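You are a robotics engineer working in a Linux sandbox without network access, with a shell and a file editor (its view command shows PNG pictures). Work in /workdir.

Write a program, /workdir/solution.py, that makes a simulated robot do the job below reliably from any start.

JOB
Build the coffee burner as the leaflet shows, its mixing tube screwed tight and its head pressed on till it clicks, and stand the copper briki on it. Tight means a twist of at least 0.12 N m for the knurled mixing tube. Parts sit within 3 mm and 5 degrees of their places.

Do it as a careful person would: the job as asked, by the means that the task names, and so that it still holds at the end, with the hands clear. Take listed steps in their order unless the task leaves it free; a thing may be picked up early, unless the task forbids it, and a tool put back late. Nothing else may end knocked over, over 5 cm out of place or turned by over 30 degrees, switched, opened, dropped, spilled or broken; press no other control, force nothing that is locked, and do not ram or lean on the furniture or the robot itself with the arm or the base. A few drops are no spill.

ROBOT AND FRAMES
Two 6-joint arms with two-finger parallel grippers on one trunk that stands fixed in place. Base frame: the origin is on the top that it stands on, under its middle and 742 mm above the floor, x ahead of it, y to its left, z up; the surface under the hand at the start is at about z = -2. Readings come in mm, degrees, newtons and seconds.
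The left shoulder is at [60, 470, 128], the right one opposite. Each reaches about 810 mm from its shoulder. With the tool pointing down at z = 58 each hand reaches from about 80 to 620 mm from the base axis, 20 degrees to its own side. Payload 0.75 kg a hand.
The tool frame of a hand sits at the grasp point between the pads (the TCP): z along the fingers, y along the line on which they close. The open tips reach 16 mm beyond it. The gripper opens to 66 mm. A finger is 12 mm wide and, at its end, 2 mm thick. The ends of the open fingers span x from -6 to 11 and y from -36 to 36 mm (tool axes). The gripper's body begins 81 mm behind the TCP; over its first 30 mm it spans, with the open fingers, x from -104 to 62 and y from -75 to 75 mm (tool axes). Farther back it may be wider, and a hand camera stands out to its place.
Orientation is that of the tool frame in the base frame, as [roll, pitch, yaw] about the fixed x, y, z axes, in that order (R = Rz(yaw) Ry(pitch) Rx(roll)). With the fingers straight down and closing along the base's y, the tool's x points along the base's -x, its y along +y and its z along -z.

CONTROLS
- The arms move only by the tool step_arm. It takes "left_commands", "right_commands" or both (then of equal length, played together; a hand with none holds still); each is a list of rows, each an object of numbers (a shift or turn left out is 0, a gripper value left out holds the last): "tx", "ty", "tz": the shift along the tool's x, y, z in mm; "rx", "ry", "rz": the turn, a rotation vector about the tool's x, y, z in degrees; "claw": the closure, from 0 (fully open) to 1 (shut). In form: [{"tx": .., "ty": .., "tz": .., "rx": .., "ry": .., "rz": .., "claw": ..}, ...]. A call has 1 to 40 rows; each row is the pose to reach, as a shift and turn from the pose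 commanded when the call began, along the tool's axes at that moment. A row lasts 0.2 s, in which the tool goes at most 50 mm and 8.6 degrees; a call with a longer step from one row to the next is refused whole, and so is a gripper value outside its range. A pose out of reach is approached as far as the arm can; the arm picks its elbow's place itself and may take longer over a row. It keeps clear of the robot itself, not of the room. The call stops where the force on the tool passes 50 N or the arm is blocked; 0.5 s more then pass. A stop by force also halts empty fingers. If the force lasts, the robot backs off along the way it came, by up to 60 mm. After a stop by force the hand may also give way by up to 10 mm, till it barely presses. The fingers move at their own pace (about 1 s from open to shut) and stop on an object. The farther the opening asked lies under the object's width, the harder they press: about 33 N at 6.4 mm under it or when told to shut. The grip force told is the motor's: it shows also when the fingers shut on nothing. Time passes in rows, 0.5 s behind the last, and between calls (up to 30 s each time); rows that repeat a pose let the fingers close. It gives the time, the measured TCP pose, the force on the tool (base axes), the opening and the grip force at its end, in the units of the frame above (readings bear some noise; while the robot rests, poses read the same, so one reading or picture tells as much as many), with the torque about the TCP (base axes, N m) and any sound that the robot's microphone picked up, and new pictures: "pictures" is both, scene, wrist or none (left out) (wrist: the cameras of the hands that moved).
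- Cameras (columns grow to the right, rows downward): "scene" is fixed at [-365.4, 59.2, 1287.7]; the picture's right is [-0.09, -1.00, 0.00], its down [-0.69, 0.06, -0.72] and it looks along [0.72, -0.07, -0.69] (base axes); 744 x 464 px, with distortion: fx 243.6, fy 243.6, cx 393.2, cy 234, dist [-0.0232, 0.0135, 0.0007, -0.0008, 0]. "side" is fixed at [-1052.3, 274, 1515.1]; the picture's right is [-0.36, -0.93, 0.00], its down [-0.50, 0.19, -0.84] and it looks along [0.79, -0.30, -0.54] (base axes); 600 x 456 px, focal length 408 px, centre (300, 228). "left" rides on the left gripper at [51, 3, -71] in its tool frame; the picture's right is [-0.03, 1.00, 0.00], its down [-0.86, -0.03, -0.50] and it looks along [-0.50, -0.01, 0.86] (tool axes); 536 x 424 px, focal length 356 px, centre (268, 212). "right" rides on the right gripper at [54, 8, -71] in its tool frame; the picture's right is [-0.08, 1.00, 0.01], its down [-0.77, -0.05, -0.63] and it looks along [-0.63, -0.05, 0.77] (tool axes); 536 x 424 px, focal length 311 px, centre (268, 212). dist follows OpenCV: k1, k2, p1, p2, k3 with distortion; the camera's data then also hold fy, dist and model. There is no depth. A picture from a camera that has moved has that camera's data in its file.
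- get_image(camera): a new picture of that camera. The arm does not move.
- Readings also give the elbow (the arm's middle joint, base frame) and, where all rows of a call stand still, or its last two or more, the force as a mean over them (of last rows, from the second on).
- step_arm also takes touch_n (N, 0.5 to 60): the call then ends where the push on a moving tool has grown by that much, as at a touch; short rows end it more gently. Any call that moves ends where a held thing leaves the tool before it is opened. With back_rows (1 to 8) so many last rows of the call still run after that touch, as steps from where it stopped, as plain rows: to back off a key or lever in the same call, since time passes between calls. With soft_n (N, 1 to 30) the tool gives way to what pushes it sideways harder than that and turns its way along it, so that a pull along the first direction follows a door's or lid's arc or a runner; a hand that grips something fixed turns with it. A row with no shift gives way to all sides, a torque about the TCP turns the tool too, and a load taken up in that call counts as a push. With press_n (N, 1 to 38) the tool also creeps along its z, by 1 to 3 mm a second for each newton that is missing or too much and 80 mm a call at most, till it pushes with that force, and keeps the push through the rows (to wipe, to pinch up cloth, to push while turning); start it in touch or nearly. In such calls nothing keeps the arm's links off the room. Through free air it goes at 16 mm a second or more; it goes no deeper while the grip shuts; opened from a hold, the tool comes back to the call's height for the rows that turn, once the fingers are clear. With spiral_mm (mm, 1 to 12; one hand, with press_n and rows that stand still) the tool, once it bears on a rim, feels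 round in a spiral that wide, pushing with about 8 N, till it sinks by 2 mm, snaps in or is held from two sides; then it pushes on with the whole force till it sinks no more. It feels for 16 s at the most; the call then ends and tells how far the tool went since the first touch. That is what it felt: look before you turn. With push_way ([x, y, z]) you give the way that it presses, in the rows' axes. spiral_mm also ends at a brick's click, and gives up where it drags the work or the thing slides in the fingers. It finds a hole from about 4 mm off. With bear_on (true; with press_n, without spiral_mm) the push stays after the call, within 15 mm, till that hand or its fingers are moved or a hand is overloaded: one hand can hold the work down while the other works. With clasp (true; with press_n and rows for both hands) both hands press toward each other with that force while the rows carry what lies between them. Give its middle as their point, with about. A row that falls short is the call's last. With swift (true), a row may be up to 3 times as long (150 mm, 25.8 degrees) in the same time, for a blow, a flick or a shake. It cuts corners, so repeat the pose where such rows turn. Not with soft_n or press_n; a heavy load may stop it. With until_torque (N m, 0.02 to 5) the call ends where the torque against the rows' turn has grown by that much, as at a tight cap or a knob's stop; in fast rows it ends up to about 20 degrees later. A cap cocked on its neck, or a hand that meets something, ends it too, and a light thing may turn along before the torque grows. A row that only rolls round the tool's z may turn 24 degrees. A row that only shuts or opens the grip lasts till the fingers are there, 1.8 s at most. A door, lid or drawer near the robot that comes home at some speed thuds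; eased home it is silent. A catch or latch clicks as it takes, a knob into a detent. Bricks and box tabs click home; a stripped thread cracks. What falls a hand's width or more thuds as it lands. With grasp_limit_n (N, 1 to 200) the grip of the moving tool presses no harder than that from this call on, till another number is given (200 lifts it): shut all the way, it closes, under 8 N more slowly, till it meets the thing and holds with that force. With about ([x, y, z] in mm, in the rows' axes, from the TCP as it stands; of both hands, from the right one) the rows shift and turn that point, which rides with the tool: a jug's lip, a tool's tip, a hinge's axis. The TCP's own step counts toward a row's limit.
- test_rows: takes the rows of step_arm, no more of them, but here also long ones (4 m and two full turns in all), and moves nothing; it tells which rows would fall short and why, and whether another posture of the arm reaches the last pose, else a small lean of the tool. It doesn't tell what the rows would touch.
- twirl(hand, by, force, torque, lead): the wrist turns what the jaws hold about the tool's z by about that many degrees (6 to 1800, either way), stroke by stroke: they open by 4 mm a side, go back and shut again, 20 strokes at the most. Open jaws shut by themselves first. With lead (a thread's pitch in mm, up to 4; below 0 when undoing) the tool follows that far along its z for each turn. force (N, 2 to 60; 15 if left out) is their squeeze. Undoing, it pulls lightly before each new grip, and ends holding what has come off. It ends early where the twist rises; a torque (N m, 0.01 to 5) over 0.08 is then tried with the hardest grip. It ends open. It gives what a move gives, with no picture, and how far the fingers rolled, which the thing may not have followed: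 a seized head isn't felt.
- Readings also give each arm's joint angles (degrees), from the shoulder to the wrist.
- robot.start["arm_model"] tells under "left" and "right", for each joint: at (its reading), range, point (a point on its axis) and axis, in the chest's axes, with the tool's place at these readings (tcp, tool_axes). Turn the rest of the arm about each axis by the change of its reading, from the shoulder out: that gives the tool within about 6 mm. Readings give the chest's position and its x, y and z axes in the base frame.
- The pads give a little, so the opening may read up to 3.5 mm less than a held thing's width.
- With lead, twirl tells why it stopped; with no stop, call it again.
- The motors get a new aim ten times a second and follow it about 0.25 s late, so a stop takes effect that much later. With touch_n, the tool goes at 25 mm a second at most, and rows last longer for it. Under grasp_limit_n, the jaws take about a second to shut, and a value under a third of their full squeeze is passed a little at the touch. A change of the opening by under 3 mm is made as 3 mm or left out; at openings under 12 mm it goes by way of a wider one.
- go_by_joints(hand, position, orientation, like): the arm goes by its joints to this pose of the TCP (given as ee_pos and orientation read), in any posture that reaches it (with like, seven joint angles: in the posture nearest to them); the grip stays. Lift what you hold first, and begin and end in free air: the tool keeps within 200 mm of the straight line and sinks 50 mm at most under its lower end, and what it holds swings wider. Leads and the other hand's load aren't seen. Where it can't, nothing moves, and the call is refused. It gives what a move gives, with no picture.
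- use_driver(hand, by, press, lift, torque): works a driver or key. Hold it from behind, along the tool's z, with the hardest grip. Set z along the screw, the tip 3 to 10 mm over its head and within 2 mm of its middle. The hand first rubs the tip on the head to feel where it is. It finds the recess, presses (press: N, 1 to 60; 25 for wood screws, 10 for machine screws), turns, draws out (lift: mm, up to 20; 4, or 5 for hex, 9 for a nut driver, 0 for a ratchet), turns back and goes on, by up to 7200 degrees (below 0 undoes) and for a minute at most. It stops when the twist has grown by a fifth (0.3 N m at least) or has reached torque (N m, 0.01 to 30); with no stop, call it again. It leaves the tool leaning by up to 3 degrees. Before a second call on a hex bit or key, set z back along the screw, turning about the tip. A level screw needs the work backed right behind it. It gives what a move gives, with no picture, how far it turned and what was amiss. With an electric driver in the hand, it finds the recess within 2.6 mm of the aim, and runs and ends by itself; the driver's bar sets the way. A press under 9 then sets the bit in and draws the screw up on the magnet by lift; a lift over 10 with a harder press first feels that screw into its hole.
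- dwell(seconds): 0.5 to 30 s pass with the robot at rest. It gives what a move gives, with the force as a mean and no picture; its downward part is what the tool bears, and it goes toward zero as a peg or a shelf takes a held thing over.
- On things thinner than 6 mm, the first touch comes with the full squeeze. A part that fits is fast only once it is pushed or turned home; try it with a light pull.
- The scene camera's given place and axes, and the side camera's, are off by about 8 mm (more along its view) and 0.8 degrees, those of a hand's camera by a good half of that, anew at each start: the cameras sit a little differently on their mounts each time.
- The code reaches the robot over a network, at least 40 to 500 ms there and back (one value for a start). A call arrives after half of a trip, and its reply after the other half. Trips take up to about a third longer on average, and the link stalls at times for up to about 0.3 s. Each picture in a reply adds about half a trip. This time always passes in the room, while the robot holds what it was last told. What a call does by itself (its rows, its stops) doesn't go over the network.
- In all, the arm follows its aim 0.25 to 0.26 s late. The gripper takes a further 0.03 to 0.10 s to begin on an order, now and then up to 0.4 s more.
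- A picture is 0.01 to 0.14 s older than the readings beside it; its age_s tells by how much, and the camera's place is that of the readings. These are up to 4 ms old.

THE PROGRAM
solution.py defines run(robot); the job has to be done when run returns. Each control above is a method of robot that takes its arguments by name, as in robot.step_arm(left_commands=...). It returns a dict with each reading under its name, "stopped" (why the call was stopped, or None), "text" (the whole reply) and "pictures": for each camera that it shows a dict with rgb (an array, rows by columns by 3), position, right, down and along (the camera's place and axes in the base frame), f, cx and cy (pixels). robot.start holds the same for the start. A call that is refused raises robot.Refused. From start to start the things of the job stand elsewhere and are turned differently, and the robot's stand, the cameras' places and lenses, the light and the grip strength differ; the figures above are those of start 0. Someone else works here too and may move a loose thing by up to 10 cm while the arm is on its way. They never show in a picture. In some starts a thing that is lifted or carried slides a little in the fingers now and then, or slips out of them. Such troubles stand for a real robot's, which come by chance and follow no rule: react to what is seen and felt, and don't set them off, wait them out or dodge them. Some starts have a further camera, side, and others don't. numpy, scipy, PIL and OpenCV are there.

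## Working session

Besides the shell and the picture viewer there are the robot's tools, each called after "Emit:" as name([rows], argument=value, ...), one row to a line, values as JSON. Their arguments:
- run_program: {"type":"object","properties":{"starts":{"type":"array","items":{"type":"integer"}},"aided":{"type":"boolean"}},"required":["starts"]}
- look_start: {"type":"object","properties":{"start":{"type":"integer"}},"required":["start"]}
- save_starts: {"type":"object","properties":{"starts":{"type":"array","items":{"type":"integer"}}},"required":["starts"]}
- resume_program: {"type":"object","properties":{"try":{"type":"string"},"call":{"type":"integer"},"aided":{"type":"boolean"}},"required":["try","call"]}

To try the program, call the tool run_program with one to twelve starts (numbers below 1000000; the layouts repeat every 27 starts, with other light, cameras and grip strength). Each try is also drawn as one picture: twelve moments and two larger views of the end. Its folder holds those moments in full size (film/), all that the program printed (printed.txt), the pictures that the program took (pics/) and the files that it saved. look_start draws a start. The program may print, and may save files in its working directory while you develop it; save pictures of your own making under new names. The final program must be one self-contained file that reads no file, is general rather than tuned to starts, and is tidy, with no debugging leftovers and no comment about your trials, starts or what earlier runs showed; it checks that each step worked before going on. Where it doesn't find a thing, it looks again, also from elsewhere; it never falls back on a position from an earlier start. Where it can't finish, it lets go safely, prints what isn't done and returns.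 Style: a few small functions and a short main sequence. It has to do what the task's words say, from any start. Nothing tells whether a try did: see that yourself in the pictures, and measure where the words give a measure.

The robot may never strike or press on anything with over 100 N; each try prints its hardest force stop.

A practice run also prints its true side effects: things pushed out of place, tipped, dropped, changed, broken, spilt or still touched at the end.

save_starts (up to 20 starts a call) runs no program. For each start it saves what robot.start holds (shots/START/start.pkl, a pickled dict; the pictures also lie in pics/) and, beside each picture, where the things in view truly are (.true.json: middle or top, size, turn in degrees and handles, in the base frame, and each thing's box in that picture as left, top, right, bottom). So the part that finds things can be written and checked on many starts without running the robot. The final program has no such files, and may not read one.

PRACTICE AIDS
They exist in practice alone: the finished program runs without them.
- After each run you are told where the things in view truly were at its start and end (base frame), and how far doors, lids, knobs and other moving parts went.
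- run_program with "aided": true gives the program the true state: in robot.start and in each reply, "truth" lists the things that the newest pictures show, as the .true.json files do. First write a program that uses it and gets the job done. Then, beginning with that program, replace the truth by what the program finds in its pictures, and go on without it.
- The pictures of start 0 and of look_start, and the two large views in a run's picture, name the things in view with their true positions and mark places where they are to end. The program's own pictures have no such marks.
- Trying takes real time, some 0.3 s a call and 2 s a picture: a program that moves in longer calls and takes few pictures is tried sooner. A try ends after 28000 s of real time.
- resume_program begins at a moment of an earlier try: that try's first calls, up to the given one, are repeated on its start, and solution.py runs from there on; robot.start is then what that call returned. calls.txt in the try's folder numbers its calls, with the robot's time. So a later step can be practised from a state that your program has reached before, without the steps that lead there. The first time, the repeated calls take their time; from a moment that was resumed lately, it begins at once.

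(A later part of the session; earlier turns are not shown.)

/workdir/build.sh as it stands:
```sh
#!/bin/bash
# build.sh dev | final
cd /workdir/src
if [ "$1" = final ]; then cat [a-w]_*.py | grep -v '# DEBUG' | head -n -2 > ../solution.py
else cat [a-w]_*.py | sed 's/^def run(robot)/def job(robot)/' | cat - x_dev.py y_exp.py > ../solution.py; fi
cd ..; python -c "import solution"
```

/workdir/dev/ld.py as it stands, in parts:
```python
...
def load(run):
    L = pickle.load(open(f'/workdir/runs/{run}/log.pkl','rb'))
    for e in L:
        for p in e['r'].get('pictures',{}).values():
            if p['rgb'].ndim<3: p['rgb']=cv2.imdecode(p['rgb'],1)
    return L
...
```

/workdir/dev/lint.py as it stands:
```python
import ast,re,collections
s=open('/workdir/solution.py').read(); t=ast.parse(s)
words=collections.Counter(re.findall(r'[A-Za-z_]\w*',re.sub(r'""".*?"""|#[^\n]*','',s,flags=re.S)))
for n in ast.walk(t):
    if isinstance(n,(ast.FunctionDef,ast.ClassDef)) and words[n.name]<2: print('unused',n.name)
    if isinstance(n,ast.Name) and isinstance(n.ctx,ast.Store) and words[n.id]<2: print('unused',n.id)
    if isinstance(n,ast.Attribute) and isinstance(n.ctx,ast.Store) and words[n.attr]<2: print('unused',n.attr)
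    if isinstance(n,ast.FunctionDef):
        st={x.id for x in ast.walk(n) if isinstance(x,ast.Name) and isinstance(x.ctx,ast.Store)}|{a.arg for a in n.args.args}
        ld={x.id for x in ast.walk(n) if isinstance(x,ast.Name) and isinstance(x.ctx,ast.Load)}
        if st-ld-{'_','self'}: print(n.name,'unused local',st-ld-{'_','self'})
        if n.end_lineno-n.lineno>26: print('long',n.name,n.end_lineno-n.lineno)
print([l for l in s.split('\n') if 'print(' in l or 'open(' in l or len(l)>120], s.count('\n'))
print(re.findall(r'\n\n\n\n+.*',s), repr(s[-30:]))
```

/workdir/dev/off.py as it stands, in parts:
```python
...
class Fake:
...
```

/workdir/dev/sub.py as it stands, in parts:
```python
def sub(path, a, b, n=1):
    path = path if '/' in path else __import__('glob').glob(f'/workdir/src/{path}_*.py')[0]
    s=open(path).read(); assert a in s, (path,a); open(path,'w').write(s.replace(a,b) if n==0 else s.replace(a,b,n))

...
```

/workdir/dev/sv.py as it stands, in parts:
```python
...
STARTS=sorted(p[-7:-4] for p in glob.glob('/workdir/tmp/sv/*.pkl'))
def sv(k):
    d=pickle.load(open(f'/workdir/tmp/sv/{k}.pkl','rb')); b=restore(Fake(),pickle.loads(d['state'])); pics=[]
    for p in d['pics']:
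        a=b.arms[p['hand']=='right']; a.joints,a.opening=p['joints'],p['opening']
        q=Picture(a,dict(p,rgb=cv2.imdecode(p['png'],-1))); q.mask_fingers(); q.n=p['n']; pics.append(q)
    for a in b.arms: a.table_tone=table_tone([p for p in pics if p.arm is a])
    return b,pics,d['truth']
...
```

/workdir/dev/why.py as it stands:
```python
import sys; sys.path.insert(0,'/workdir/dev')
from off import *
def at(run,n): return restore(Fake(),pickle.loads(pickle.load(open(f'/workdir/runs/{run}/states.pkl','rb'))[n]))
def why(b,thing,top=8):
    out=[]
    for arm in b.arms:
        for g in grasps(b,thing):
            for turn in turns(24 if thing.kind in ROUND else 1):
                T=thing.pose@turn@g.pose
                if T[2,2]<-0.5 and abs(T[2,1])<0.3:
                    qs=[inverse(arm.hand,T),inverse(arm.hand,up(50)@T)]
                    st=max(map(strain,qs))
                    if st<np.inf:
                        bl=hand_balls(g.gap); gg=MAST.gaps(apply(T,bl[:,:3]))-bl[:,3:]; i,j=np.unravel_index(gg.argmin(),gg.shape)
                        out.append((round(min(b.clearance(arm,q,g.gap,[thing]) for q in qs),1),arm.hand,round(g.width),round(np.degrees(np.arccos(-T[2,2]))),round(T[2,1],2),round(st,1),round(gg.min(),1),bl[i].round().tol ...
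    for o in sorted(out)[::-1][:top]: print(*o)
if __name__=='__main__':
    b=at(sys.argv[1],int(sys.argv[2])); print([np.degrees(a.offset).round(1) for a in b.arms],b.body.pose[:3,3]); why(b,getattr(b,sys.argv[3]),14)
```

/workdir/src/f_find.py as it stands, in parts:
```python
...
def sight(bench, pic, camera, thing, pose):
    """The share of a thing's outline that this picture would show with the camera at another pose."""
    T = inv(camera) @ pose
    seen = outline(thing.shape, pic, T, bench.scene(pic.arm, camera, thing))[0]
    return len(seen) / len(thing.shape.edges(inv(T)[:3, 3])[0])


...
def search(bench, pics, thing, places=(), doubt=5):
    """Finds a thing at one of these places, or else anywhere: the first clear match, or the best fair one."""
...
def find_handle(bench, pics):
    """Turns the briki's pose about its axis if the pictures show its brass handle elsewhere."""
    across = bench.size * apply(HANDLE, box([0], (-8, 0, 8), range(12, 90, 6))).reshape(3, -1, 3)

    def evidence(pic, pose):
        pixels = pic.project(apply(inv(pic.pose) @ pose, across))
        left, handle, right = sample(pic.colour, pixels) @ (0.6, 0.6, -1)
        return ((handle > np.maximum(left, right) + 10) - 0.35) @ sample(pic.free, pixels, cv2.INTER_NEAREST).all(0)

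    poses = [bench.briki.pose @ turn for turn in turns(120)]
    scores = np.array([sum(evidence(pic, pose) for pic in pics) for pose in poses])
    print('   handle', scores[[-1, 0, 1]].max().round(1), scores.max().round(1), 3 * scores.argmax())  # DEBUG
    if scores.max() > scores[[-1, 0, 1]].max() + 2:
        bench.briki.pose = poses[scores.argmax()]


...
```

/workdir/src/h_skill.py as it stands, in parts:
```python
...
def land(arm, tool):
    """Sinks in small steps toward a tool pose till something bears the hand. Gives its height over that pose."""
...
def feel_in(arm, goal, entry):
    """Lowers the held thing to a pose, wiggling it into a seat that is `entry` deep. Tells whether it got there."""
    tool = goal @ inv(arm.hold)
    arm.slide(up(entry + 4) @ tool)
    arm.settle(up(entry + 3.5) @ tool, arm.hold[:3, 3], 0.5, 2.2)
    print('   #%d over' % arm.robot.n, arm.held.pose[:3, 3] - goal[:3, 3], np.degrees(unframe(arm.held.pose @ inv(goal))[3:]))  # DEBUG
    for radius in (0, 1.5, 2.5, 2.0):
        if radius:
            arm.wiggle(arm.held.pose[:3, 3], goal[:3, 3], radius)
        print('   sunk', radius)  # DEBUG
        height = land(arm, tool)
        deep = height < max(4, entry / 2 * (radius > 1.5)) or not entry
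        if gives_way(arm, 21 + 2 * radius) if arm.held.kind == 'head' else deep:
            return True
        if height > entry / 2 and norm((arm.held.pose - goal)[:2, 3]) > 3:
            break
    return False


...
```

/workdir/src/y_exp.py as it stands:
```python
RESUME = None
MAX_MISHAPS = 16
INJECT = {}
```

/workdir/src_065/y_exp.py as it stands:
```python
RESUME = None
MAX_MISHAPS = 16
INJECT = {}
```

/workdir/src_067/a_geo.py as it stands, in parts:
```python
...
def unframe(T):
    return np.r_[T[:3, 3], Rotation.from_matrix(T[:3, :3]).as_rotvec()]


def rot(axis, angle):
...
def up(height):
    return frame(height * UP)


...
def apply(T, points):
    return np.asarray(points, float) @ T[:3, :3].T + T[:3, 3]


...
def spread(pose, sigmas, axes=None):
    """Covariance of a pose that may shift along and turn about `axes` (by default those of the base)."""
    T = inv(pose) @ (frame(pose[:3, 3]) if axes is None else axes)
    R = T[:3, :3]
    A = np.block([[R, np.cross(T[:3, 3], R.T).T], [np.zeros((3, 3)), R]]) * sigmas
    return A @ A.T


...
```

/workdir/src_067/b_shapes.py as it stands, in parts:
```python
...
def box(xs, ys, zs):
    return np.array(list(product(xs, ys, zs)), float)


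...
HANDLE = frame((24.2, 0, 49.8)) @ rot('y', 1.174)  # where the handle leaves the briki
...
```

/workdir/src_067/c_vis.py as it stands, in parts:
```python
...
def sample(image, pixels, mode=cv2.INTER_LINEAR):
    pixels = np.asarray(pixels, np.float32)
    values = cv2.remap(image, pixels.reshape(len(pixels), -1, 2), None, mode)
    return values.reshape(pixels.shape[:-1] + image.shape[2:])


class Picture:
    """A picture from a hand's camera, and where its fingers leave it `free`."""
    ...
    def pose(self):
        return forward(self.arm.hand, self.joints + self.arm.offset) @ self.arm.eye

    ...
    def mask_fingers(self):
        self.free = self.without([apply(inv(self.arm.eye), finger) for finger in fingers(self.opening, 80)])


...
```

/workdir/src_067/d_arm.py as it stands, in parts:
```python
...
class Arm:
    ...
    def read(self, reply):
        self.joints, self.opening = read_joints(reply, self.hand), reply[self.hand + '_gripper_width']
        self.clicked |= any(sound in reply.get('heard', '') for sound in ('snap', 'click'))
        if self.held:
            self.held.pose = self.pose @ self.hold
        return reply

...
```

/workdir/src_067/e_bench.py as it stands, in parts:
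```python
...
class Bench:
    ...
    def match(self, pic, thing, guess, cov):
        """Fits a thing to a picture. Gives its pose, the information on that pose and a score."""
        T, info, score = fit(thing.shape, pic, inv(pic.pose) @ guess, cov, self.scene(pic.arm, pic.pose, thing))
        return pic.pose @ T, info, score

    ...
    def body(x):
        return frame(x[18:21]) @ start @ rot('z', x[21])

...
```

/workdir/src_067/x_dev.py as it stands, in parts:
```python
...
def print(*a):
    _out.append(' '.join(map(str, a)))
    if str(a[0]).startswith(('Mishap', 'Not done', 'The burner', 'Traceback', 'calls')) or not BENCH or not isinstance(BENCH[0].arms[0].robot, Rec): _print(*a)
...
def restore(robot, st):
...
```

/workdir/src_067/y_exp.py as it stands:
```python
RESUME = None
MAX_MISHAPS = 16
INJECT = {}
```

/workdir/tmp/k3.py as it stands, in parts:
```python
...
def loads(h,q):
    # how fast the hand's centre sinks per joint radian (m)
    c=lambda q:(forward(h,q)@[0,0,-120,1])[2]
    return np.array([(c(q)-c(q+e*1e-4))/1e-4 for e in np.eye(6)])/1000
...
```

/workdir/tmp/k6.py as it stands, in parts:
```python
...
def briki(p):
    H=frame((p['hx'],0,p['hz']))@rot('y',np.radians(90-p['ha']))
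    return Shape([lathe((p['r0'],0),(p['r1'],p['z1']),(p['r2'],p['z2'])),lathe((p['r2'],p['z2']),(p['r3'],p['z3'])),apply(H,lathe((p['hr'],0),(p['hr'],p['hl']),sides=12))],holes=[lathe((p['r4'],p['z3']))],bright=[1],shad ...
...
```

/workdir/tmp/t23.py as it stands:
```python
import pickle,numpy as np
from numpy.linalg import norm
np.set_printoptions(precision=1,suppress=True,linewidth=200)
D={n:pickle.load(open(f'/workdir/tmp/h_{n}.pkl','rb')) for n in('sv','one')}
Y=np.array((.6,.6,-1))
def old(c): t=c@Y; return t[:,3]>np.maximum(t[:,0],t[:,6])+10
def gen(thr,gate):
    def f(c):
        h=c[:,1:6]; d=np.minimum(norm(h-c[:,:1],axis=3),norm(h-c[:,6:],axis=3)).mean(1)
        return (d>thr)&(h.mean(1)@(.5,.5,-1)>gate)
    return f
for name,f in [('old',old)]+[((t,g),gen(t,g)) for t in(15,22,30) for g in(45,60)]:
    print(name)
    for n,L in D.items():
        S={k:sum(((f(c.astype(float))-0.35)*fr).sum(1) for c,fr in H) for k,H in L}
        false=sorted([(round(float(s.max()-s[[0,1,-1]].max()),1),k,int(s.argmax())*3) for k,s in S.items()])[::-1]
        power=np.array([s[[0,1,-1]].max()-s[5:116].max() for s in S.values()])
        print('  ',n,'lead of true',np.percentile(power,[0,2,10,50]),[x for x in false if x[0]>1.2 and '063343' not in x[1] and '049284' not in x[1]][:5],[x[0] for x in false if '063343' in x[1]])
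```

```bash
cd /workdir && cat dev/off.py | head -60; grep -n "def sight" -A14 src/f_find.py; grep -n "def match" -A22 src/e_bench.py
```

```text
import sys; sys.path.insert(0,'/workdir/dev')
from ld import *
from solution import *
import solution as S
from builtins import print
class Fake:
    Refused=RuntimeError
    def __init__(s): s.start=pickle.load(open('/workdir/shots/0/start.pkl','rb')); s.fits=[]; s.n=0
def ck(run,n): return restore(Fake(),pickle.load(open(f'/workdir/runs/{run}/ck_{n}.pkl','rb'))[1])
def pics_of(run,bench,lo=0,hi=1e9):
    L=load(run); out=[]
    for i,e in enumerate(L):
        if 'left_ee_pos' in e['r']:
            for a in bench.arms: a.held=None; a.read(e['r'])
        for a in bench.arms:
            n=e.get('n',i)
            if i and a.hand in e['r']['pictures'] and lo<=n<=hi:
                p=Picture(a,e['r']['pictures'][a.hand]); p.mask_fingers(); p.n=n; p.tag=e.get('tag'); p.truth=e['r'].get('truth'); out.append(p)
    return out
def fresh(run):
    f=Fake(); f.start=load(run)[0]['r']; return Bench(f)
import os
if not os.environ.get('V'): S.print=lambda *a:None
127:def sight(bench, pic, camera, thing, pose):
128-    """The share of a thing's outline that this picture would show with the camera at another pose."""
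129-    T = inv(camera) @ pose
130-    seen = outline(thing.shape, pic, T, bench.scene(pic.arm, camera, thing))[0]
131-    return len(seen) / len(thing.shape.edges(inv(T)[:3, 3])[0])
132-
133-
134-def darkness(pic, thing, pose):
135-    """For a black part, how well it stands out darkly from its surroundings at this pose (0 to 1)."""
136-    pixels = pic.project(apply(inv(pic.pose) @ pose, thing.shape.inner))
137-    around = pixels + 20 * np.array([turn[:2, 0] for turn in turns(len(pixels))])
138-    inside, outside = [((sample(pic.colour, p) - pic.arm.table_tone) @ DARK > 25).mean() for p in (pixels, around)]
139-    return min(1, inside + 0.25, 1.8 - 1.3 * outside) if thing.kind in ('rest', 'cap') else 1
140-
141-
71:    def match(self, pic, thing, guess, cov):
72-        """Fits a thing to a picture. Gives its pose, the information on that pose and a score."""
73-        T, info, score = fit(thing.shape, pic, inv(pic.pose) @ guess, cov, self.scene(pic.arm, pic.pose, thing))
74-        return pic.pose @ T, info, score
75-
76-    def clearance(self, arm, q, opening=None, ignore=()):
77-        """The gap that the arm at joints q, with what it holds, leaves to everything else."""
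78-        T, upper = forward(arm.hand, q), upper_arm(arm.hand, q)
79-        balls = hand_balls(arm.opening if opening is None else opening)
80-        if arm.held and arm.held not in ignore:
81-            corners = apply(arm.hold, arm.held.shape.corners)
82-            balls = np.vstack([balls, np.c_[corners, np.zeros(len(corners))][::1 + len(corners) // 40]])
83-        hand = np.c_[apply(T, balls[:, :3]), balls[:, 3]]
84-        forearm = np.linspace(np.r_[apply(T, -TOOL * UP), 40], np.r_[apply(upper, UPPER * UP), 35], 8)
85-        along = apply(inv(upper), hand[:, :3])
86-        gap = min(40, (norm(along - along.clip(0, UPPER * UP), axis=1) - hand[:, 3]).min() - 55)
87-        balls = np.vstack([hand, forearm])
88-        lowest, farthest = (balls[:, 2] - balls[:, 3])[balls[:, 3] > 10].min(), (hand[:, 0] + hand[:, 3]).max()
89-        gap = min(gap, lowest - self.table, FAR_EDGE - farthest)
90-        mast_as_reckoned = Thing('mast', MAST, T @ inv(forward(arm.hand, q - arm.offset - sag(q))))
91-        for thing in self.others(arm.held, *ignore) + [mast_as_reckoned]:
92-            points = apply(inv(thing.pose), balls[:, :3])
93-            near = np.maximum(thing.shape.low - points, points - thing.shape.high).max(1) - balls[:, 3] < gap
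```

```bash
cd /workdir && cat dev/ld.py; grep -n "def picture" -A16 src/d_arm.py; grep -n "def fit" -A45 src/c_vis.py | head -90; nproc
```

```text
import os; os.environ["OMP_NUM_THREADS"]="1"; os.environ["OPENBLAS_NUM_THREADS"]="1"
import pickle, cv2, numpy as np, sys
sys.path[:0]=['/workdir','/workdir/dev']
np.set_printoptions(precision=2, suppress=True, linewidth=180)
from mont import mont
def load(run):
    L = pickle.load(open(f'/workdir/runs/{run}/log.pkl','rb'))
    for e in L:
        for p in e['r'].get('pictures',{}).values():
            if p['rgb'].ndim<3: p['rgb']=cv2.imdecode(p['rgb'],1)
    return L
def show(path, ims, cols):
    cv2.imwrite('/workdir/tmp/'+path, mont(ims,cols)[...,::-1])
141:    def picture(self):
142-        pic = Picture(self, self.robot.get_image(camera=self.hand)['pictures'][self.hand])
143-        pic.mask_fingers()
144-        return pic
145-
146-
101:def fit(shape, pic, guess, cov, others=()):
102-    """Searches round a guessed pose (camera frame) for a shape. Gives its pose, information and matched share."""
103-    pixels, normal, flow, _ = outline(shape, pic, guess, others)
104-    if len(pixels) < 12:
105-        return guess, np.zeros((6, 6)), 0.0
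106-    rng, root = np.random.default_rng(0), np.linalg.cholesky(cov)
107-    some = rng.permutation(len(pixels))[:120]
108-    way = np.round(np.arctan2(normal[some, 1], normal[some, 0]) * 12 / np.pi).astype(int) % 12
109-    flow = (flow[some] @ root).reshape(-1, 6)
110-    _, gain, axes = np.linalg.svd(flow / np.sqrt(len(some)), full_matrices=False)
111-    trials = 1.3 * rng.normal(size=(3000, 6))
112-    for blur in (5.0, 3.0, 1.5):
113-        moved = np.round(pixels[some] + (trials @ flow.T).reshape(len(trials), -1, 2)).astype(int)
114-        moved = moved.clip(0, np.array(pic.free.shape[::-1]) - 1)
115-        miss = edge_maps(pic)[1][way, moved[..., 1], moved[..., 0]].astype(np.float32) / blur
116-        best = trials[np.argsort(0.002 * (trials ** 2).sum(1) - (1 / (1 + miss ** 2)).mean(1))[:60]]
117-        jitter = (rng.normal(size=(1500, 6)) * 0.6 * blur / np.maximum(gain, blur)) @ axes
118-        trials = np.vstack([best, best.repeat(25, 0) + jitter])
119-    starts = [np.zeros(6)]
120-    for trial in best:
121-        if len(starts) < 5 and all(norm(gain * (axes @ (trial - s))) > 3 for s in starts):
122-            starts.append(trial)
123-    fits = [snap(shape, pic, guess @ frame(*np.split(root @ s, 2)), guess, cov, others) for s in starts]
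124-    T, info, matched = max(fits, key=lambda f: (f[2] - 0.2).sum())
125-    return T, info, matched.mean()
126-
127-
2
```

```bash
cd /workdir && cat > tmp/t26.py <<'E'
import sys; sys.path.insert(0,'/workdir/dev')
from why import *
import glob,re
for r in sorted(glob.glob('/workdir/runs/0[4-6]*')):
    run=r.split('/')[-1]
    try: t=open(r+'/out.txt').read(); S=pickle.load(open(r+'/states.pkl','rb'))
    except: continue
    cases=[(int(a),int(b)) for a,b in re.findall(r'#(\d+) in hand rest .*\n   #(\d+) look body',t) if a!=b]
    if not cases: continue
    L={e['n']:e for e in pickle.load(open(r+'/log.pkl','rb'))}
    for a,b in cases:
        if a not in L or b not in S: continue
        e=L[a]; tr=e['r'].get('truth',[]); tb=[x for x in tr if x['name']=='burner body']; rs=[x for x in tr if 'pot rest' in x['name'] and 'rack' not in x['name']]
        if not tb or not rs: continue
        rs=max(rs,key=lambda x:x['centre'][2])
        try: B=restore(Fake(),pickle.loads(S[b]))
        except Exception as x: continue
        arm=[x for x in B.arms if x.held][0]; arm.read(e['r']); s=B.size
        p=e['r']['pictures'][arm.hand]; p['rgb']=cv2.imdecode(p['rgb'],1)
        pic=Picture(arm,p); pic.mask_fingers(); pic.n=a
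        P=arm.pose@arm.hold; arm.held.pose=P
        true=np.array(rs['centre'])-tb[0]['centre']
        err=lambda T:(apply(P,s*np.array([-15.,0,35]))-apply(T,s*np.array([0,0,59.]))-true)
        sg=sight(B,pic,pic.pose,B.body,B.body.pose)
        T,_,sc=B.match(pic,B.body,B.body.pose,spread(B.body.pose,(2,2,0.5,0.002,0.002,0.005),B.body.pose@up(100)))
        print(run[:3]+run[-3:],a,'w',round(arm.opening),'sight',round(sg,2),'score',round(sc,2),err(B.body.pose)[:2].round(1),err(T)[:2].round(1),flush=True)
E
python tmp/t26.py > tmp/t26.out 2>&1; wc -l tmp/t26.out; awk 'NR%2==0' tmp/t26.out | head -70
```

```text
11 tmp/t26.out
  File "/workdir/tmp/t26.py", line 18, in <module>
                                          ~~~~~~~~^^^^^^^^
    self.joints, self.opening = read_joints(reply, self.hand), reply[self.hand + '_gripper_width']
  File "/workdir/solution.py", line 116, in read_joints
                             ~~~~~^^^^^^^^^^^^^^^^^^^^^^^^
```

```bash
cd /workdir && sed -i "s/arm.read(e\['r'\]); s=B.size/h=arm.held; arm.held=None; arm.read([L[k] for k in range(a,a-5,-1) if k in L and 'left_ee_pos' in L[k]['r']][0]['r']); arm.held=h; s=B.size/" tmp/t26.py; python tmp/t26.py > tmp/t26.out 2>&1; wc -l tmp/t26.out; cat tmp/t26.out | head -90
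```

```text
86 tmp/t26.out
041250 677 w 3 sight 0.11 score 0.78 [-1.4 -0.5] [-2.4 -0.3]
041253 562 w 3 sight 0.0 score 0.0 [-0.4  0.1] [-0.4  0.1]
041254 490 w 39 sight 0.2 score 0.86 [-0.3  1.1] [0.3 1.7]
041256 476 w 3 sight 0.0 score 0.0 [-1.6  0.2] [-1.6  0.2]
041256 548 w 41 sight 0.0 score 0.0 [-1.8  1.7] [-1.8  1.7]
042259 591 w 3 sight 0.0 score 0.0 [-0.3 -0.7] [-0.3 -0.7]
042259 618 w 3 sight 0.0 score 0.0 [-0.4 -1.6] [-0.4 -1.6]
042263 515 w 3 sight 0.0 score 0.0 [-1.3 -2.1] [-1.3 -2.1]
042263 547 w 42 sight 0.17 score 0.86 [-0.5  1.7] [0.1 0.9]
042263 762 w 13 sight 0.07 score 0.42 [-0.2 -0.1] [ 0.4 -0.5]
042263 847 w 13 sight 0.01 score 0.0 [ 0.1 -0.4] [ 0.1 -0.4]
043267 558 w 41 sight 0.12 score 0.85 [ 0.5 -0.2] [-0.  -0.2]
043267 939 w 12 sight 0.11 score 0.65 [ 2.  -1.1] [ 2.6 -1.2]
043268 692 w 3 sight 0.0 score 0.0 [-2.4 -0.5] [-2.4 -0.5]
043268 760 w 13 sight 0.13 score 0.64 [-0.8  1.2] [1.1 1. ]
043268 823 w 13 sight 0.2 score 0.63 [ 1.7 -1. ] [1.3 0.7]
043269 551 w 3 sight 0.0 score 0.0 [-0.4  0.6] [-0.4  0.6]
045272 572 w 45 sight 0.1 score 0.93 [-0.4  1.4] [-0.9  0.5]
045274 826 w 13 sight 0.02 score 0.0 [1.  1.9] [1.5 1.9]
045276 444 w 2 sight 0.0 score 0.0 [-0.5  0.4] [-0.5  0.4]
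045276 577 w 2 sight 0.0 score 0.0 [0.7 0.6] [0.7 0.6]
045277 538 w 3 sight 0.0 score 0.0 [0.5 0.1] [0.5 0.1]
045277 612 w 3 sight 0.0 score 0.0 [-1.2  0. ] [-1.2  0. ]
049280 496 w 2 sight 0.0 score 0.0 [0.2 0.9] [0.2 0.9]
049280 514 w 2 sight 0.0 score 0.0 [0.7 1.3] [0.7 1.3]
049283 420 w 42 sight 0.18 score 0.78 [-0.8  1. ] [ 0.7 -0. ]
049287 673 w 3 sight 0.05 score 0.96 [-1.8 -0.8] [-1.  -0.4]
049287 695 w 3 sight 0.05 score 0.98 [-0.4 -2. ] [-0.3 -1.7]
049287 719 w 3 sight 0.05 score 0.98 [-0.5 -0.6] [-0.7 -0.2]
052295 449 w 43 sight 0.04 score 0.78 [-0.6 -0.1] [ 1.5 -1.9]
052295 653 w 3 sight 0.0 score 0.0 [-2.6 -0.1] [-2.6 -0.1]
052295 684 w 3 sight 0.0 score 0.0 [-0.8 -2.2] [-0.8 -2.2]
052295 713 w 3 sight 0.0 score 0.0 [-1.8  2.8] [-1.8  2.8]
052295 785 w 3 sight 0.0 score 0.0 [0.1 4.4] [0.1 4.4]
052295 806 w 3 sight 0.0 score 0.0 [-1.4  3.7] [-1.4  3.7]
052295 826 w 3 sight 0.0 score 0.0 [-2.1  3. ] [-2.1  3. ]
052295 842 w 3 sight 0.0 score 0.0 [-1.4  4.7] [-1.4  4.7]
052295 858 w 3 sight 0.0 score 0.0 [-2.1  2.7] [-2.1  2.7]
052295 882 w 3 sight 0.0 score 0.0 [-2.   4.1] [-2.   4.1]
058304 661 w 3 sight 0.0 score 0.0 [-0.9 -0.4] [-0.9 -0.4]
058307 465 w 40 sight 0.11 score 0.58 [-0.7 -0.5] [ 1.1 -0.4]
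058307 498 w 3 sight 0.0 score 0.0 [-1.8 -1.2] [-1.8 -1.2]
058307 520 w 3 sight 0.0 score 0.0 [-0.6 -1.4] [-0.6 -1.4]
058310 504 w 42 sight 0.2 score 0.82 [0.4 1. ] [1.7 0.9]
058311 633 w 3 sight 0.07 score 0.9 [ 0.5 -2.4] [ 0.2 -1. ]
059314 703 w 3 sight 0.05 score 0.99 [ 1.  -1.6] [ 0.7 -1.6]
059317 530 w 3 sight 0.0 score 0.0 [-0.   0.7] [-0.   0.7]
059317 570 w 42 sight 0.16 score 0.9 [1.1 0.8] [1.7 0.7]
059317 686 w 13 sight 0.1 score 0.46 [1.1 0.3] [1.7 0.6]
059318 508 w 41 sight 0.18 score 0.91 [0.4 1.4] [0.8 1.1]
060321 631 w 41 sight 0.0 score 0.0 [1.4 2.3] [1.4 2.3]
060322 418 w 42 sight 0.12 score 0.63 [ 0.6 -1.7] [ 1.  -2.6]
060322 576 w 3 sight 0.0 score 0.0 [-1.5  1.3] [-1.5  1.3]
060322 675 w 3 sight 0.0 score 0.0 [-2.3 -0.6] [-2.3 -0.6]
060322 700 w 3 sight 0.0 score 0.0 [-0.8  0.9] [-0.8  0.9]
060323 522 w 3 sight 0.0 score 0.0 [2.7 1.5] [2.7 1.5]
060323 561 w 3 sight 0.0 score 0.0 [0.8 0.6] [0.8 0.6]
060326 517 w 45 sight 0.16 score 0.93 [-1.1  1.5] [-1.4  0.2]
061328 731 w 13 sight 0.0 score 0.0 [0.7 0.7] [0.7 0.7]
061329 665 w 2 sight 0.19 score 0.63 [-0.8  2.8] [-0.2  2.1]
061329 681 w 2 sight 0.18 score 0.67 [0.  2.2] [0.7 1.3]
061329 698 w 2 sight 0.21 score 0.71 [-0.7  2.3] [0.1 1.4]
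061330 536 w 3 sight 0.0 score 0.0 [0.3 1. ] [0.3 1. ]
061331 581 w 3 sight 0.0 score 0.0 [-0.3 -0.2] [-0.3 -0.2]
061331 654 w 3 sight 0.0 score 0.0 [-0.3  0.9] [-0.3  0.9]
061334 466 w 3 sight 0.0 score 0.0 [0.4 0.4] [0.4 0.4]
063341 611 w 3 sight 0.16 score 0.82 [ 0.8 -1.7] [ 0.9 -1. ]
065352 509 w 40 sight 0.14 score 0.86 [0.3 0.5] [1.3 1.8]
065353 467 w 45 sight 0.16 score 0.89 [0.7 0.1] [0.1 0.8]
065356 572 w 3 sight 0.19 score 0.76 [-1.2  1. ] [-1.   0.9]
065356 613 w 3 sight 0.19 score 0.77 [-1.4  0. ] [-1.1 -0. ]
067357 541 w 2 sight 0.0 score 0.0 [1.4 0.9] [1.4 0.9]
067357 576 w 39 sight 0.06 score 0.85 [1.2 1.6] [1.2 1.5]
067358 607 w 3 sight 0.0 score 0.0 [-0.2 -0.1] [-0.2 -0.1]
067358 643 w 3 sight 0.0 score 0.0 [-0.1  0.4] [-0.1  0.4]
067361 503 w 3 sight 0.0 score 0.0 [ 0.2 -0.8] [ 0.2 -0.8]
067361 523 w 3 sight 0.01 score 0.0 [ 0.7 -1.2] [ 0.7 -1.2]
067361 541 w 3 sight 0.01 score 0.0 [-0.1 -2.1] [-0.1 -2.1]
067361 553 w 3 sight 0.01 score 0.0 [ 0.3 -2.1] [ 0.3 -2.1]
067361 572 w 3 sight 0.02 score 0.0 [ 1.3 -3.8] [ 1.3 -3.8]
067361 603 w 3 sight 0.02 score 0.0 [ 0.9 -2.9] [ 0.9 -2.9]
067361 624 w 3 sight 0.02 score 0.0 [ 0.6 -3.7] [ 0.6 -3.7]
067361 646 w 3 sight 0.02 score 0.0 [ 0.4 -2. ] [ 0.4 -2. ]
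067361 677 w 3 sight 0.02 score 0.0 [ 0.3 -3.2] [ 0.3 -3.2]
067361 709 w 3 sight 0.01 score 0.0 [-0.  -3.1] [-0.  -3.1]
067361 856 w 3 sight 0.0 score 0.0 [ 0.7 -2. ] [ 0.7 -2. ]
```

```bash
cd /workdir && cat > tmp/t27.py <<'E'
import glob,re,collections,numpy as np
H=collections.defaultdict(list)
for r in sorted(glob.glob('/workdir/runs/0[4-6]*')):
    try: t=open(r+'/out.txt').read()
    except: continue
    for blk in re.split(r'\n(?=== )',t):
        h=blk.split('\n')[0]; k=h.split()[2] if h.startswith('==') else ''
        if k!='rest' or ' over ' not in blk or 'land' not in blk: continue
        if float(re.findall(r'-?[\d.]+(?:e[-+]\d+)?',h)[-1])<50: continue
        res='ok' if re.search(r'seat \w+ .*\n?(?!Mishap)',blk) and 'does not sit' not in blk else (re.search('Mishap: (.*)',blk) or [0,'?'])[1][:30]
        l=re.findall(r'land (-?[\d.]+) \[(.*?)\]',blk.split('Mishap')[0])[-1]
        H[res].append((float(l[0]),round(float(np.linalg.norm(list(map(float,l[1].split())))),1),r[-12:-9]+r[-3:]))
for k,v in H.items(): print(k,len(v),sorted(v)[:12], sorted(v,key=lambda x:-x[1])[:6])
print(np.percentile([x[0] for x in H['ok']],[1,5,25,50,75,95,99]))
E
python tmp/t27.py
```

```text
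ok 392 [(-0.1, 1.4, '043267'), (0.1, 0.3, '063337'), (0.3, 2.6, '045276'), (0.6, 0.9, '063341'), (0.6, 1.2, '043267'), (0.7, 0.4, '041253'), (0.7, 0.4, '058307'), (0.7, 0.6, '045272'), (0.7, 1.6, '059314'), (0.7, 1.7, '058310'), (0.8, 0.4, '058307'), (0.8, 0.8, '059316')] [(5.6, 5.7, '043270'), (4.2, 4.7, '043270'), (1.9, 4.5, '060322'), (5.3, 4.0, '060322'), (1.6, 3.8, '060321'), (4.5, 3.7, '045278')]
the rest is not seen where it  3 [(-3.2, 2.7, '067361'), (4.0, 3.3, '065352'), (5.5, 0.9, '042263')] [(4.0, 3.3, '065352'), (-3.2, 2.7, '067361'), (5.5, 0.9, '042263')]
the rest does not go into its  2 [(19.0, 2.2, '052295'), (26.0, 1.2, '067361')] [(19.0, 2.2, '052295'), (26.0, 1.2, '067361')]
[0.6  1.1  1.8  2.3  3.1  5.69 9.5 ]
```

```bash
cd /workdir && cat > tmp/e1.py <<'E'
import sys; sys.path.insert(0,'/workdir/dev')
from sub import *
sub('f',"""    across = bench.size * apply(HANDLE, box([0], (-8, 0, 8), range(12, 90, 6))).reshape(3, -1, 3)
""","""    across = bench.size * apply(HANDLE, box([0], (-8, 8, -2.6, -1.3, 0, 1.3, 2.6), range(12, 90, 6))).reshape(7, -1, 3)
""")
sub('f',"""        left, handle, right = sample(pic.colour, pixels) @ (0.6, 0.6, -1)
        return ((handle > np.maximum(left, right) + 10) - 0.35) @ sample(pic.free, pixels, cv2.INTER_NEAREST).all(0)
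""","""        beside, handle = np.split(sample(pic.colour, pixels).astype(float), [2])
        stands_out = norm(handle - beside[:, None], axis=3).min(0).mean(0) > 30
        brassy = handle.mean(0) @ (0.5, 0.5, -1) > 60
        return ((stands_out & brassy) - 0.35) @ sample(pic.free, pixels, cv2.INTER_NEAREST).all(0)
""")
sub('f',"scores[[-1, 0, 1]].max() + 2:","scores[[-1, 0, 1]].max() + 3.25:")
sub('h',"""        height = land(arm, tool)
        deep =""","""        height = land(arm, tool)
        if entry and arm.held.kind == 'rest' and height < -2:  # it has gone down beside its socket
            break
        deep =""")
E
python tmp/e1.py; grep -n "def feel_in" -A22 src/h_skill.py; grep -n "def find_handle" -A18 src/f_find.py; ./build.sh; python tmp/t23.py | tail -3; ls tmp/t2*.py; cat dev/sv.py
```

```text
140:def feel_in(arm, goal, entry):
141-    """Lowers the held thing to a pose, wiggling it into a seat that is `entry` deep. Tells whether it got there."""
142-    tool = goal @ inv(arm.hold)
143-    arm.slide(up(entry + 4) @ tool)
144-    arm.settle(up(entry + 3.5) @ tool, arm.hold[:3, 3], 0.5, 2.2)
145-    print('   #%d over' % arm.robot.n, arm.held.pose[:3, 3] - goal[:3, 3], np.degrees(unframe(arm.held.pose @ inv(goal))[3:]))  # DEBUG
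146-    for radius in (0, 1.5, 2.5, 2.0):
147-        if radius:
148-            arm.wiggle(arm.held.pose[:3, 3], goal[:3, 3], radius)
149-        print('   sunk', radius)  # DEBUG
150-        height = land(arm, tool)
151-        if entry and arm.held.kind == 'rest' and height < -2:  # it has gone down beside its socket
152-            break
153-        deep = height < max(4, entry / 2 * (radius > 1.5)) or not entry
154-        if gives_way(arm, 21 + 2 * radius) if arm.held.kind == 'head' else deep:
155-            return True
156-        if height > entry / 2 and norm((arm.held.pose - goal)[:2, 3]) > 3:
157-            break
158-    return False
159-
160-
161-def let_go(bench, arm, pose, seat):
162-    thing = arm.held
209:def find_handle(bench, pics):
210-    """Turns the briki's pose about its axis if the pictures show its brass handle elsewhere."""
211-    across = bench.size * apply(HANDLE, box([0], (-8, 8, -2.6, -1.3, 0, 1.3, 2.6), range(12, 90, 6))).reshape(7, -1, 3)
212-
213-    def evidence(pic, pose):
214-        pixels = pic.project(apply(inv(pic.pose) @ pose, across))
215-        beside, handle = np.split(sample(pic.colour, pixels).astype(float), [2])
216-        stands_out = norm(handle - beside[:, None], axis=3).min(0).mean(0) > 30
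217-        brassy = handle.mean(0) @ (0.5, 0.5, -1) > 60
218-        return ((stands_out & brassy) - 0.35) @ sample(pic.free, pixels, cv2.INTER_NEAREST).all(0)
219-
220-    poses = [bench.briki.pose @ turn for turn in turns(120)]
221-    scores = np.array([sum(evidence(pic, pose) for pic in pics) for pose in poses])
222-    print('   handle', scores[[-1, 0, 1]].max().round(1), scores.max().round(1), 3 * scores.argmax())  # DEBUG
223-    if scores.max() > scores[[-1, 0, 1]].max() + 3.25:
224-        bench.briki.pose = poses[scores.argmax()]
225-
226-
227-def look(bench, pic, thing, sigmas, axes=None):
(30, 60)
   sv lead of true [-36.   21.7  28.4  52.1] [(36.0, '343', 120)] []
   one lead of true [-5.8 -0.9  0.   4.6] [(3.2, '061332#616', 165), (1.9, '041251#713', 90), (1.6, '060326#615', 162)] [5.8, 3.7, 3.3, 2.6]
tmp/t2.py
tmp/t20.py
tmp/t21.py
tmp/t22.py
tmp/t23.py
tmp/t24.py
tmp/t25.py
tmp/t26.py
tmp/t27.py
"""sv(start) -> bench, survey pictures, truth (cache made by mksv.py)"""
import sys; sys.path.insert(0,'/workdir/dev')
from why import *
import glob
STARTS=sorted(p[-7:-4] for p in glob.glob('/workdir/tmp/sv/*.pkl'))
def sv(k):
    d=pickle.load(open(f'/workdir/tmp/sv/{k}.pkl','rb')); b=restore(Fake(),pickle.loads(d['state'])); pics=[]
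    for p in d['pics']:
        a=b.arms[p['hand']=='right']; a.joints,a.opening=p['joints'],p['opening']
        q=Picture(a,dict(p,rgb=cv2.imdecode(p['png'],-1))); q.mask_fingers(); q.n=p['n']; pics.append(q)
    for a in b.arms: a.table_tone=table_tone([p for p in pics if p.arm is a])
    return b,pics,d['truth']
def where(b,tr,name):
    B=tr['burner body']; dy=np.radians(B['yaw'])-unframe(b.body.pose)[5]; dy=(dy+np.pi/4)%(np.pi/2)-np.pi/4
    return apply(rot('z',-dy),np.array(tr[name]['centre'])-B['centre'])+b.body.pose[:3,3]+56*b.size*UP
```

```bash
cd /workdir && sed -i 's/max() + 3.25:/max() + 3.5:/' src/f_find.py && ./build.sh && cat > tmp/t28.py <<'E'
import sys; sys.path.insert(0,'/workdir/dev')
from sv import *
for k in ['362','343','361','345']:
    if k not in STARTS: continue
    b,pics,tr=sv(k)
    for d in (0,1.0,3.0):
        P=b.briki.pose; b.briki.pose=P@rot('z',d); find_handle(b,pics)
        print(k,d,round(np.degrees(unframe(b.briki.pose)[5])),tr['copper briki']['yaw']); b.briki.pose=P
E
python tmp/t28.py; rm -rf src_068; cp -r src src_068
```

```text
362 0 88 88.0
362 1.0 89 88.0
362 3.0 89 88.0
343 0 8 9.0
343 1.0 8 9.0
343 3.0 8 9.0
361 0 14 14.0
361 1.0 14 14.0
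361 3.0 12 14.0
345 0 -164 -164.0
345 1.0 -164 -164.0
345 3.0 -163 -164.0
```

Emit:
run_program(starts=[362,361], aided=true)

```text
start 362: the program ran to its end; ended at 1193 s after 743 calls; force stops 0; side effects: none; picture: runs/068_start362/film.png
truly, at the start (base frame, mm): burner body middle [213.0, 19.0, 50.0], turned 29.0 degrees; flame cap middle [132.0, 262.0, 3.0], turned 71.0 degrees; pot rest middle [193.0, -193.0, 34.0], turned -55.0 degrees; pot rest middle [220.0, -173.0, 34.0], turned -54.0 degrees; pot rest middle [248.0, -153.0, 34.0], turned -54.0 degrees; pot rest middle [275.0, -134.0, 34.0], turned -54.0 degrees; copper briki middle [47.0, -230.0, 38.0], turned 88.0 degrees; knurled mixing tube middle [6.0, 248.0, 8.0], turned 160.0 degrees; burner head middle [214.0, 173.0, 4.0], turned 122.0 degrees; leaflet middle [479.0, 76.0, 130.0], turned -100.0 degrees; pot rest rack middle [242.0, -174.0, 7.0], turned -54.0 degrees; ouzo glass middle [520.0, -509.0, 46.0], turned -91.0 degrees
truly, at the end (base frame, mm): burner body middle [206.0, 28.0, 50.0], turned 20.0 degrees; flame cap middle [206.0, 28.0, 129.0], turned -164.0 degrees; pot rest middle [175.0, 17.0, 116.0], turned -160.0 degrees; pot rest middle [218.0, -3.0, 115.0], turned -69.0 degrees; pot rest middle [236.0, 39.0, 115.0], turned 20.0 degrees; pot rest middle [195.0, 59.0, 115.0], turned 110.0 degrees; copper briki middle [242.0, 41.0, 187.0], turned 21.0 degrees; knurled mixing tube middle [206.0, 28.0, 102.0], turned -35.0 degrees; burner head middle [206.0, 28.0, 121.0], turned 98.0 degrees; ouzo glass middle [520.0, -509.0, 46.0], turned -91.0 degrees; pot rest rack middle [240.0, -178.0, 7.0], turned -55.0 degrees; cappuccino cup middle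 [557.0, 545.0, 34.0], turned -135.0 degrees
Mishap: the tube is not seen where it should be
The burner is built and the briki is on it.
calls 743 cpu 111

start 361: the program ran to its end; ended at 1190 s after 740 calls; force stops 0; side effects: none; picture: runs/068_start361/film.png
truly, at the start (base frame, mm): burner body middle [238.0, 104.0, 45.0], turned 135.0 degrees; flame cap middle [-6.0, 282.0, -2.0], turned -109.0 degrees; pot rest middle [315.0, -204.0, 29.0], turned 168.0 degrees; pot rest middle [307.0, -237.0, 29.0], turned 168.0 degrees; pot rest middle [300.0, -270.0, 29.0], turned 167.0 degrees; pot rest middle [293.0, -304.0, 29.0], turned 168.0 degrees; copper briki middle [244.0, -104.0, 33.0], turned 14.0 degrees; knurled mixing tube middle [86.0, -24.0, 2.0], turned -56.0 degrees; burner head middle [75.0, 136.0, -1.0], turned -115.0 degrees; leaflet middle [500.0, 8.0, 130.0], turned -85.0 degrees; pot rest rack middle [290.0, -251.0, 2.0], turned 168.0 degrees
truly, at the end (base frame, mm): burner body middle [238.0, 104.0, 45.0], turned 105.0 degrees; flame cap middle [239.0, 104.0, 124.0], turned -173.0 degrees; pot rest middle [230.0, 135.0, 111.0], turned 105.0 degrees; pot rest middle [207.0, 96.0, 111.0], turned -165.0 degrees; pot rest middle [246.0, 72.0, 111.0], turned -75.0 degrees; pot rest middle [269.0, 113.0, 111.0], turned 15.0 degrees; copper briki middle [228.0, 141.0, 184.0], turned 105.0 degrees; knurled mixing tube middle [238.0, 104.0, 98.0], turned 99.0 degrees; burner head middle [238.0, 104.0, 117.0], turned -100.0 degrees; pot rest rack middle [287.0, -254.0, 2.0], turned 167.0 degrees; cappuccino cup middle [528.0, 487.0, 28.0], turned -123.0 degrees; ouzo glass middle [553.0, -488.0, 44.0], turned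 -90.0 degrees
The burner is built and the briki is on it.
calls 740 cpu 101
```

```bash
cd /workdir; head -36 runs/068_start362/out.txt | cut -c1-200; grep -n handle runs/068_start36[12]/out.txt
```

```text
      tint 108.5
   search body 0.64 [224.45  27.15  -5.  ] [0. 0. 1.]
      tint 74.3
cal [[0.9, -0.4, -0.2, -1.7, 1.2, -1.4, 0.3, -0.0, -0.0], [-0.0, -0.2, -0.1, 1.0, -0.7, 1.6, -0.1, 0.2, 0.0]] 0.939 [214.2  19.6  -2. ] [1.2 1.9 1.4 2.  3.3 4.9 1.7 2.5 2.1 1.8 1.7 1.7 2.9 3.  0.9 3.9
   knob [980, 9, 12, 70]
      tint 81.2
      tint 31.4
   search briki 0.9 [  48.25 -268.38   -2.01] [0. 0. 1.]
   handle 69.2 69.2 0
      tint 91.6
   search cap 0.98 [131.32 262.62  -2.01] [0. 0. 1.]
      tint 115.6
   search head 0.8 [214.14 173.38  -2.01] [0. 0. 1.]
      tint 60.5
   search rack 0.85 [ 242.37 -173.44   -2.01] [0. 0. 1.]
      tint 12.6
   search tube 0.14 [ 550.19 -195.03    8.32] [-1.  0.  0.]
      tint 11.8
   search tube 0.41 [223.39 -50.62   8.32] [-1.  0.  0.]
      tint 11.2
   search tube 0.43 [236.03  84.79   8.32] [-1.  0.  0.]
      tint 27.9
   search tube 0.73 [ 23.43 240.85   8.32] [-1.  0.  0.]
   truth {'burner body': ([213.0, 19.0, 50.0], 29.0, 0), 'flame cap': ([132.0, 262.0, 3.0], 71.0, 0), 'pot rest': ([275.0, -134.0, 34.0], -54.0, 0), 'copper briki': ([47.0, -230.0, 38.0], 88.0, 0), 'k
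== #91 tube cost 5.5 left lean 41 w 20.7 to [214.24  19.56  87.19]
   #94 look tube 0.07 [ 1.14 -0.18  0.4 ] [0.  0.  0.4] 0.68
   #96 look tube 0.05 [-3.32 -0.81 -1.3 ] [-0.    0.    0.17] 1
   #98 look tube 0.0 [-0.02 -0.18 -0.02] [-0.   -0.    0.09] 1
Mishap: the tube is not seen where it should be
   !! #98 ['taken'] [35.0, 66.0]
      tint 78.3
   search tube 0.02 [ 22.83 241.     8.32] [1. 0. 0.]
      tint 11.4
   search tube 0.67 [-31.25 187.15   8.32] [-1.  0.  0.]
   truth {'burner body': ([213.0, 19.0, 50.0], 29.0, 0), 'flame cap': ([132.0, 262.0, 3.0], 71.0, 0), 'pot rest': ([275.0, -134.0, 34.0], -54.0, 0), 'copper briki': ([47.0, -230.0, 38.0], 88.0, 0), 'k
== #135 tube cost 3.7 left lean 49 w 20.7 to [214.24  19.56  87.19]
runs/068_start361/out.txt:9:   handle 45.0 45.0 0
runs/068_start361/out.txt:177:   handle 7.5 7.5 0
runs/068_start361/out.txt:189:   handle 3.2 3.2 0
runs/068_start361/out.txt:193:   handle 2.6 2.6 0
runs/068_start361/out.txt:202:   handle 8.5 8.5 0
runs/068_start361/out.txt:206:   handle 3.2 3.2 0
runs/068_start361/out.txt:215:   handle 8.5 8.5 0
runs/068_start361/out.txt:219:   handle 2.6 2.6 0
runs/068_start361/out.txt:228:   handle 7.2 7.2 0
runs/068_start362/out.txt:9:   handle 69.2 69.2 0
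runs/068_start362/out.txt:195:   handle 4.6 4.6 0
runs/068_start362/out.txt:207:   handle 8.5 8.5 0
runs/068_start362/out.txt:211:   handle 6.5 6.5 0
runs/068_start362/out.txt:220:   handle 4.6 4.6 0
```

```bash
cd /workdir && ./build.sh final && python dev/lint.py; wc solution.py; grep -n -i "debug\|truth\|pickle\|open(" solution.py | head
```

```text
table_poses unused local {'score'}
unused run
long __init__ 28
long route 27
["            print('Mishap:', trouble)", "    print(f'Not done: {undone}' if undone else 'The burner is built and the briki is on it.')"] 1683
[] "ilt and the briki is on it.')\n"
 1683 10628 80838 solution.py
```

```bash
cd /workdir && grep -n "def table_poses" -B32 -A62 src/f_find.py
```

```text
47-
48-def tint_field(bench, pics, thing, weights, *unmasked):
49-    """A function that tells how much a tint (with no weights, any but the table's) stands out at points in space."""
50-    kernel, layers = np.ones([LOOKS[thing.kind].girth] * 2), []
51-    for pic in pics:
52-        scene = bench.scene(pic.arm, pic.pose, thing, *unmasked)
53-        free = pic.without([apply(T, piece) for shape, T in scene for piece in shape.pieces])
54-        change = pic.colour - pic.arm.table_tone
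55-        tint = (change @ np.float32(weights)).clip(0) if weights else norm(change, axis=2).clip(0, 70)
56-        layers.append((pic, inv(pic.pose), free, cv2.morphologyEx(tint, cv2.MORPH_TOPHAT, kernel)))
57-
58-    def field(points):
59-        total, count = 0, 0.3
60-        for pic, back, free, tint in layers:
61-            seen = apply(back, points)
62-            pixels = pic.project(seen)
63-            weight = sample(free, pixels, cv2.INTER_NEAREST) * (400 / norm(seen, axis=2)) ** 2
64-            total, count = total + weight * sample(tint, pixels), count + weight
65-        return total / count
66-
67-    return field
68-
69-
70-def likelihood(thing, points):
71-    """A part is sought first near where it was last known to be, or else between the arms; the leaflet, ahead."""
72-    if thing.kind == 'leaflet':
73-        return points[..., 0] > 100
74-    if thing.pose is None:
75-        return 1 / (1 + (points[..., 1] / 500) ** 6)
76-    return 0.2 + 0.8 / (1 + (norm((points - thing.pose[:3, 3])[..., :2], axis=-1) / 220) ** 4)
77-
78-
79:def table_poses(bench, pics, thing, weights):
80-    """For the three spots on the table where the thing's sections stand out most: its poses, the likeliest first."""
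81-    shape, looks, field = thing.shape, LOOKS[thing.kind], tint_field(bench, pics, thing, weights)
82-    ways = [resting(thing, way) for way in looks.ways]
83-    ring = 12 + 0.15 * (shape.high - shape.low)[:2].min()
84-    reach = int(norm(apply(ways[0], shape.corners)[:, :2], axis=1).max() + ring) // 4 * 4
85-    steps, scores = range(-reach, reach + 1, 4), np.zeros((len(ways), *GRID.shape[:2]))
86-    for height in bench.size * np.array(looks.levels):
87-        tint = field(GRID + (bench.table + height) * UP)
88-        for way, score in zip(ways, scores):
89-            points = apply(inv(way), box(steps, steps, [height]))
90-            gap = np.where(points[:, 0] < 80, shape.gaps(points).min(1), np.inf).reshape(len(steps), -1)
91-            inside, around = gap < 2, (gap > 4) & (gap < ring)
92-            kernel = inside / max(1, inside.sum()) - around / around.sum()
93-            score += cv2.filter2D(tint, -1, kernel, borderType=cv2.BORDER_CONSTANT)
94-    scores *= likelihood(thing, GRID)
95-    for _ in range(3):
96-        near = norm(GRID - GRID.reshape(-1, 3)[scores.max(0).argmax()], axis=2) < 20
97-        spots, best = GRID[near][scores[:, near].argmax(1)], scores[:, near].max(1)
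98-        print('      tint', round(best.max() / len(looks.levels), 1))  # DEBUG
99-        yield [frame(spots[k] + bench.table * UP) @ ways[k] for k in np.argsort(-best)]
100-        scores[:, cv2.dilate(near.astype(np.uint8), np.ones((7, 7))) > 0] = -np.inf
101-
102-
103-def odd_poses(bench, pics, thing, under):
104-    """The same for a thing that lies on or leans against another: poses of any tilt, jostled till they fit."""
105-    field = tint_field(bench, pics, thing, LOOKS[thing.kind].tint, under)
106-    rng, inner, outer = bench.rng, thing.shape.inner, thing.shape.outer
107-    cloud = np.vstack([inner, outer]) - inner.mean(0)
108-    space = np.vstack([GRID + (bench.table + height) * UP for height in range(2, 70, 8)])
109-    weight = likelihood(thing, space)
110-    if under is bench.body:
111-        space, weight = space + 93 * bench.size * UP, norm((space - under.pose[:3, 3])[..., :2], axis=2) < 60
112-    scores = cv2.blur(field(space), (5, 5)) * weight
113-    for _ in range(3):
114-        spot = space.reshape(-1, 3)[scores.argmax()]
115-        poses, best = np.c_[np.tile(spot, (150, 1)), rng.normal(0, 2, (150, 3))], np.zeros(150)
116-        for step in np.geomspace(10, 0.4, 200):
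117-            new = poses + rng.normal(0, step, poses.shape) * np.repeat([1, 0.05], 3)
118-            points = cloud @ Rotation.from_rotvec(-new[:, 3:]).as_matrix() + new[:, None, :3]
119-            inside, outside = np.split(field(points), [len(inner)], axis=1)
120-            fits = (inside * (points[:, :len(inner), 2] > bench.table - 2)).mean(1) - outside.mean(1) / 4
121-            poses[fits > best], best = new[fits > best], np.maximum(fits, best)
122-        print('      odd tint', round(scores.max(), 1), round(best.max(), 1))  # DEBUG
123-        yield [frame(p[:3], p[3:]) @ frame(-inner.mean(0)) for p in poses[np.argsort(-best)[:32:4]]]
124-        scores[norm(space - spot, axis=2) < 60] = 0
125-
126-
127-def sight(bench, pic, camera, thing, pose):
128-    """The share of a thing's outline that this picture would show with the camera at another pose."""
129-    T = inv(camera) @ pose
130-    seen = outline(thing.shape, pic, T, bench.scene(pic.arm, camera, thing))[0]
131-    return len(seen) / len(thing.shape.edges(inv(T)[:3, 3])[0])
132-
133-
134-def darkness(pic, thing, pose):
135-    """For a black part, how well it stands out darkly from its surroundings at this pose (0 to 1)."""
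136-    pixels = pic.project(apply(inv(pic.pose) @ pose, thing.shape.inner))
137-    around = pixels + 20 * np.array([turn[:2, 0] for turn in turns(len(pixels))])
138-    inside, outside = [((sample(pic.colour, p) - pic.arm.table_tone) @ DARK > 25).mean() for p in (pixels, around)]
139-    return min(1, inside + 0.25, 1.8 - 1.3 * outside) if thing.kind in ('rest', 'cap') else 1
140-
141-
```

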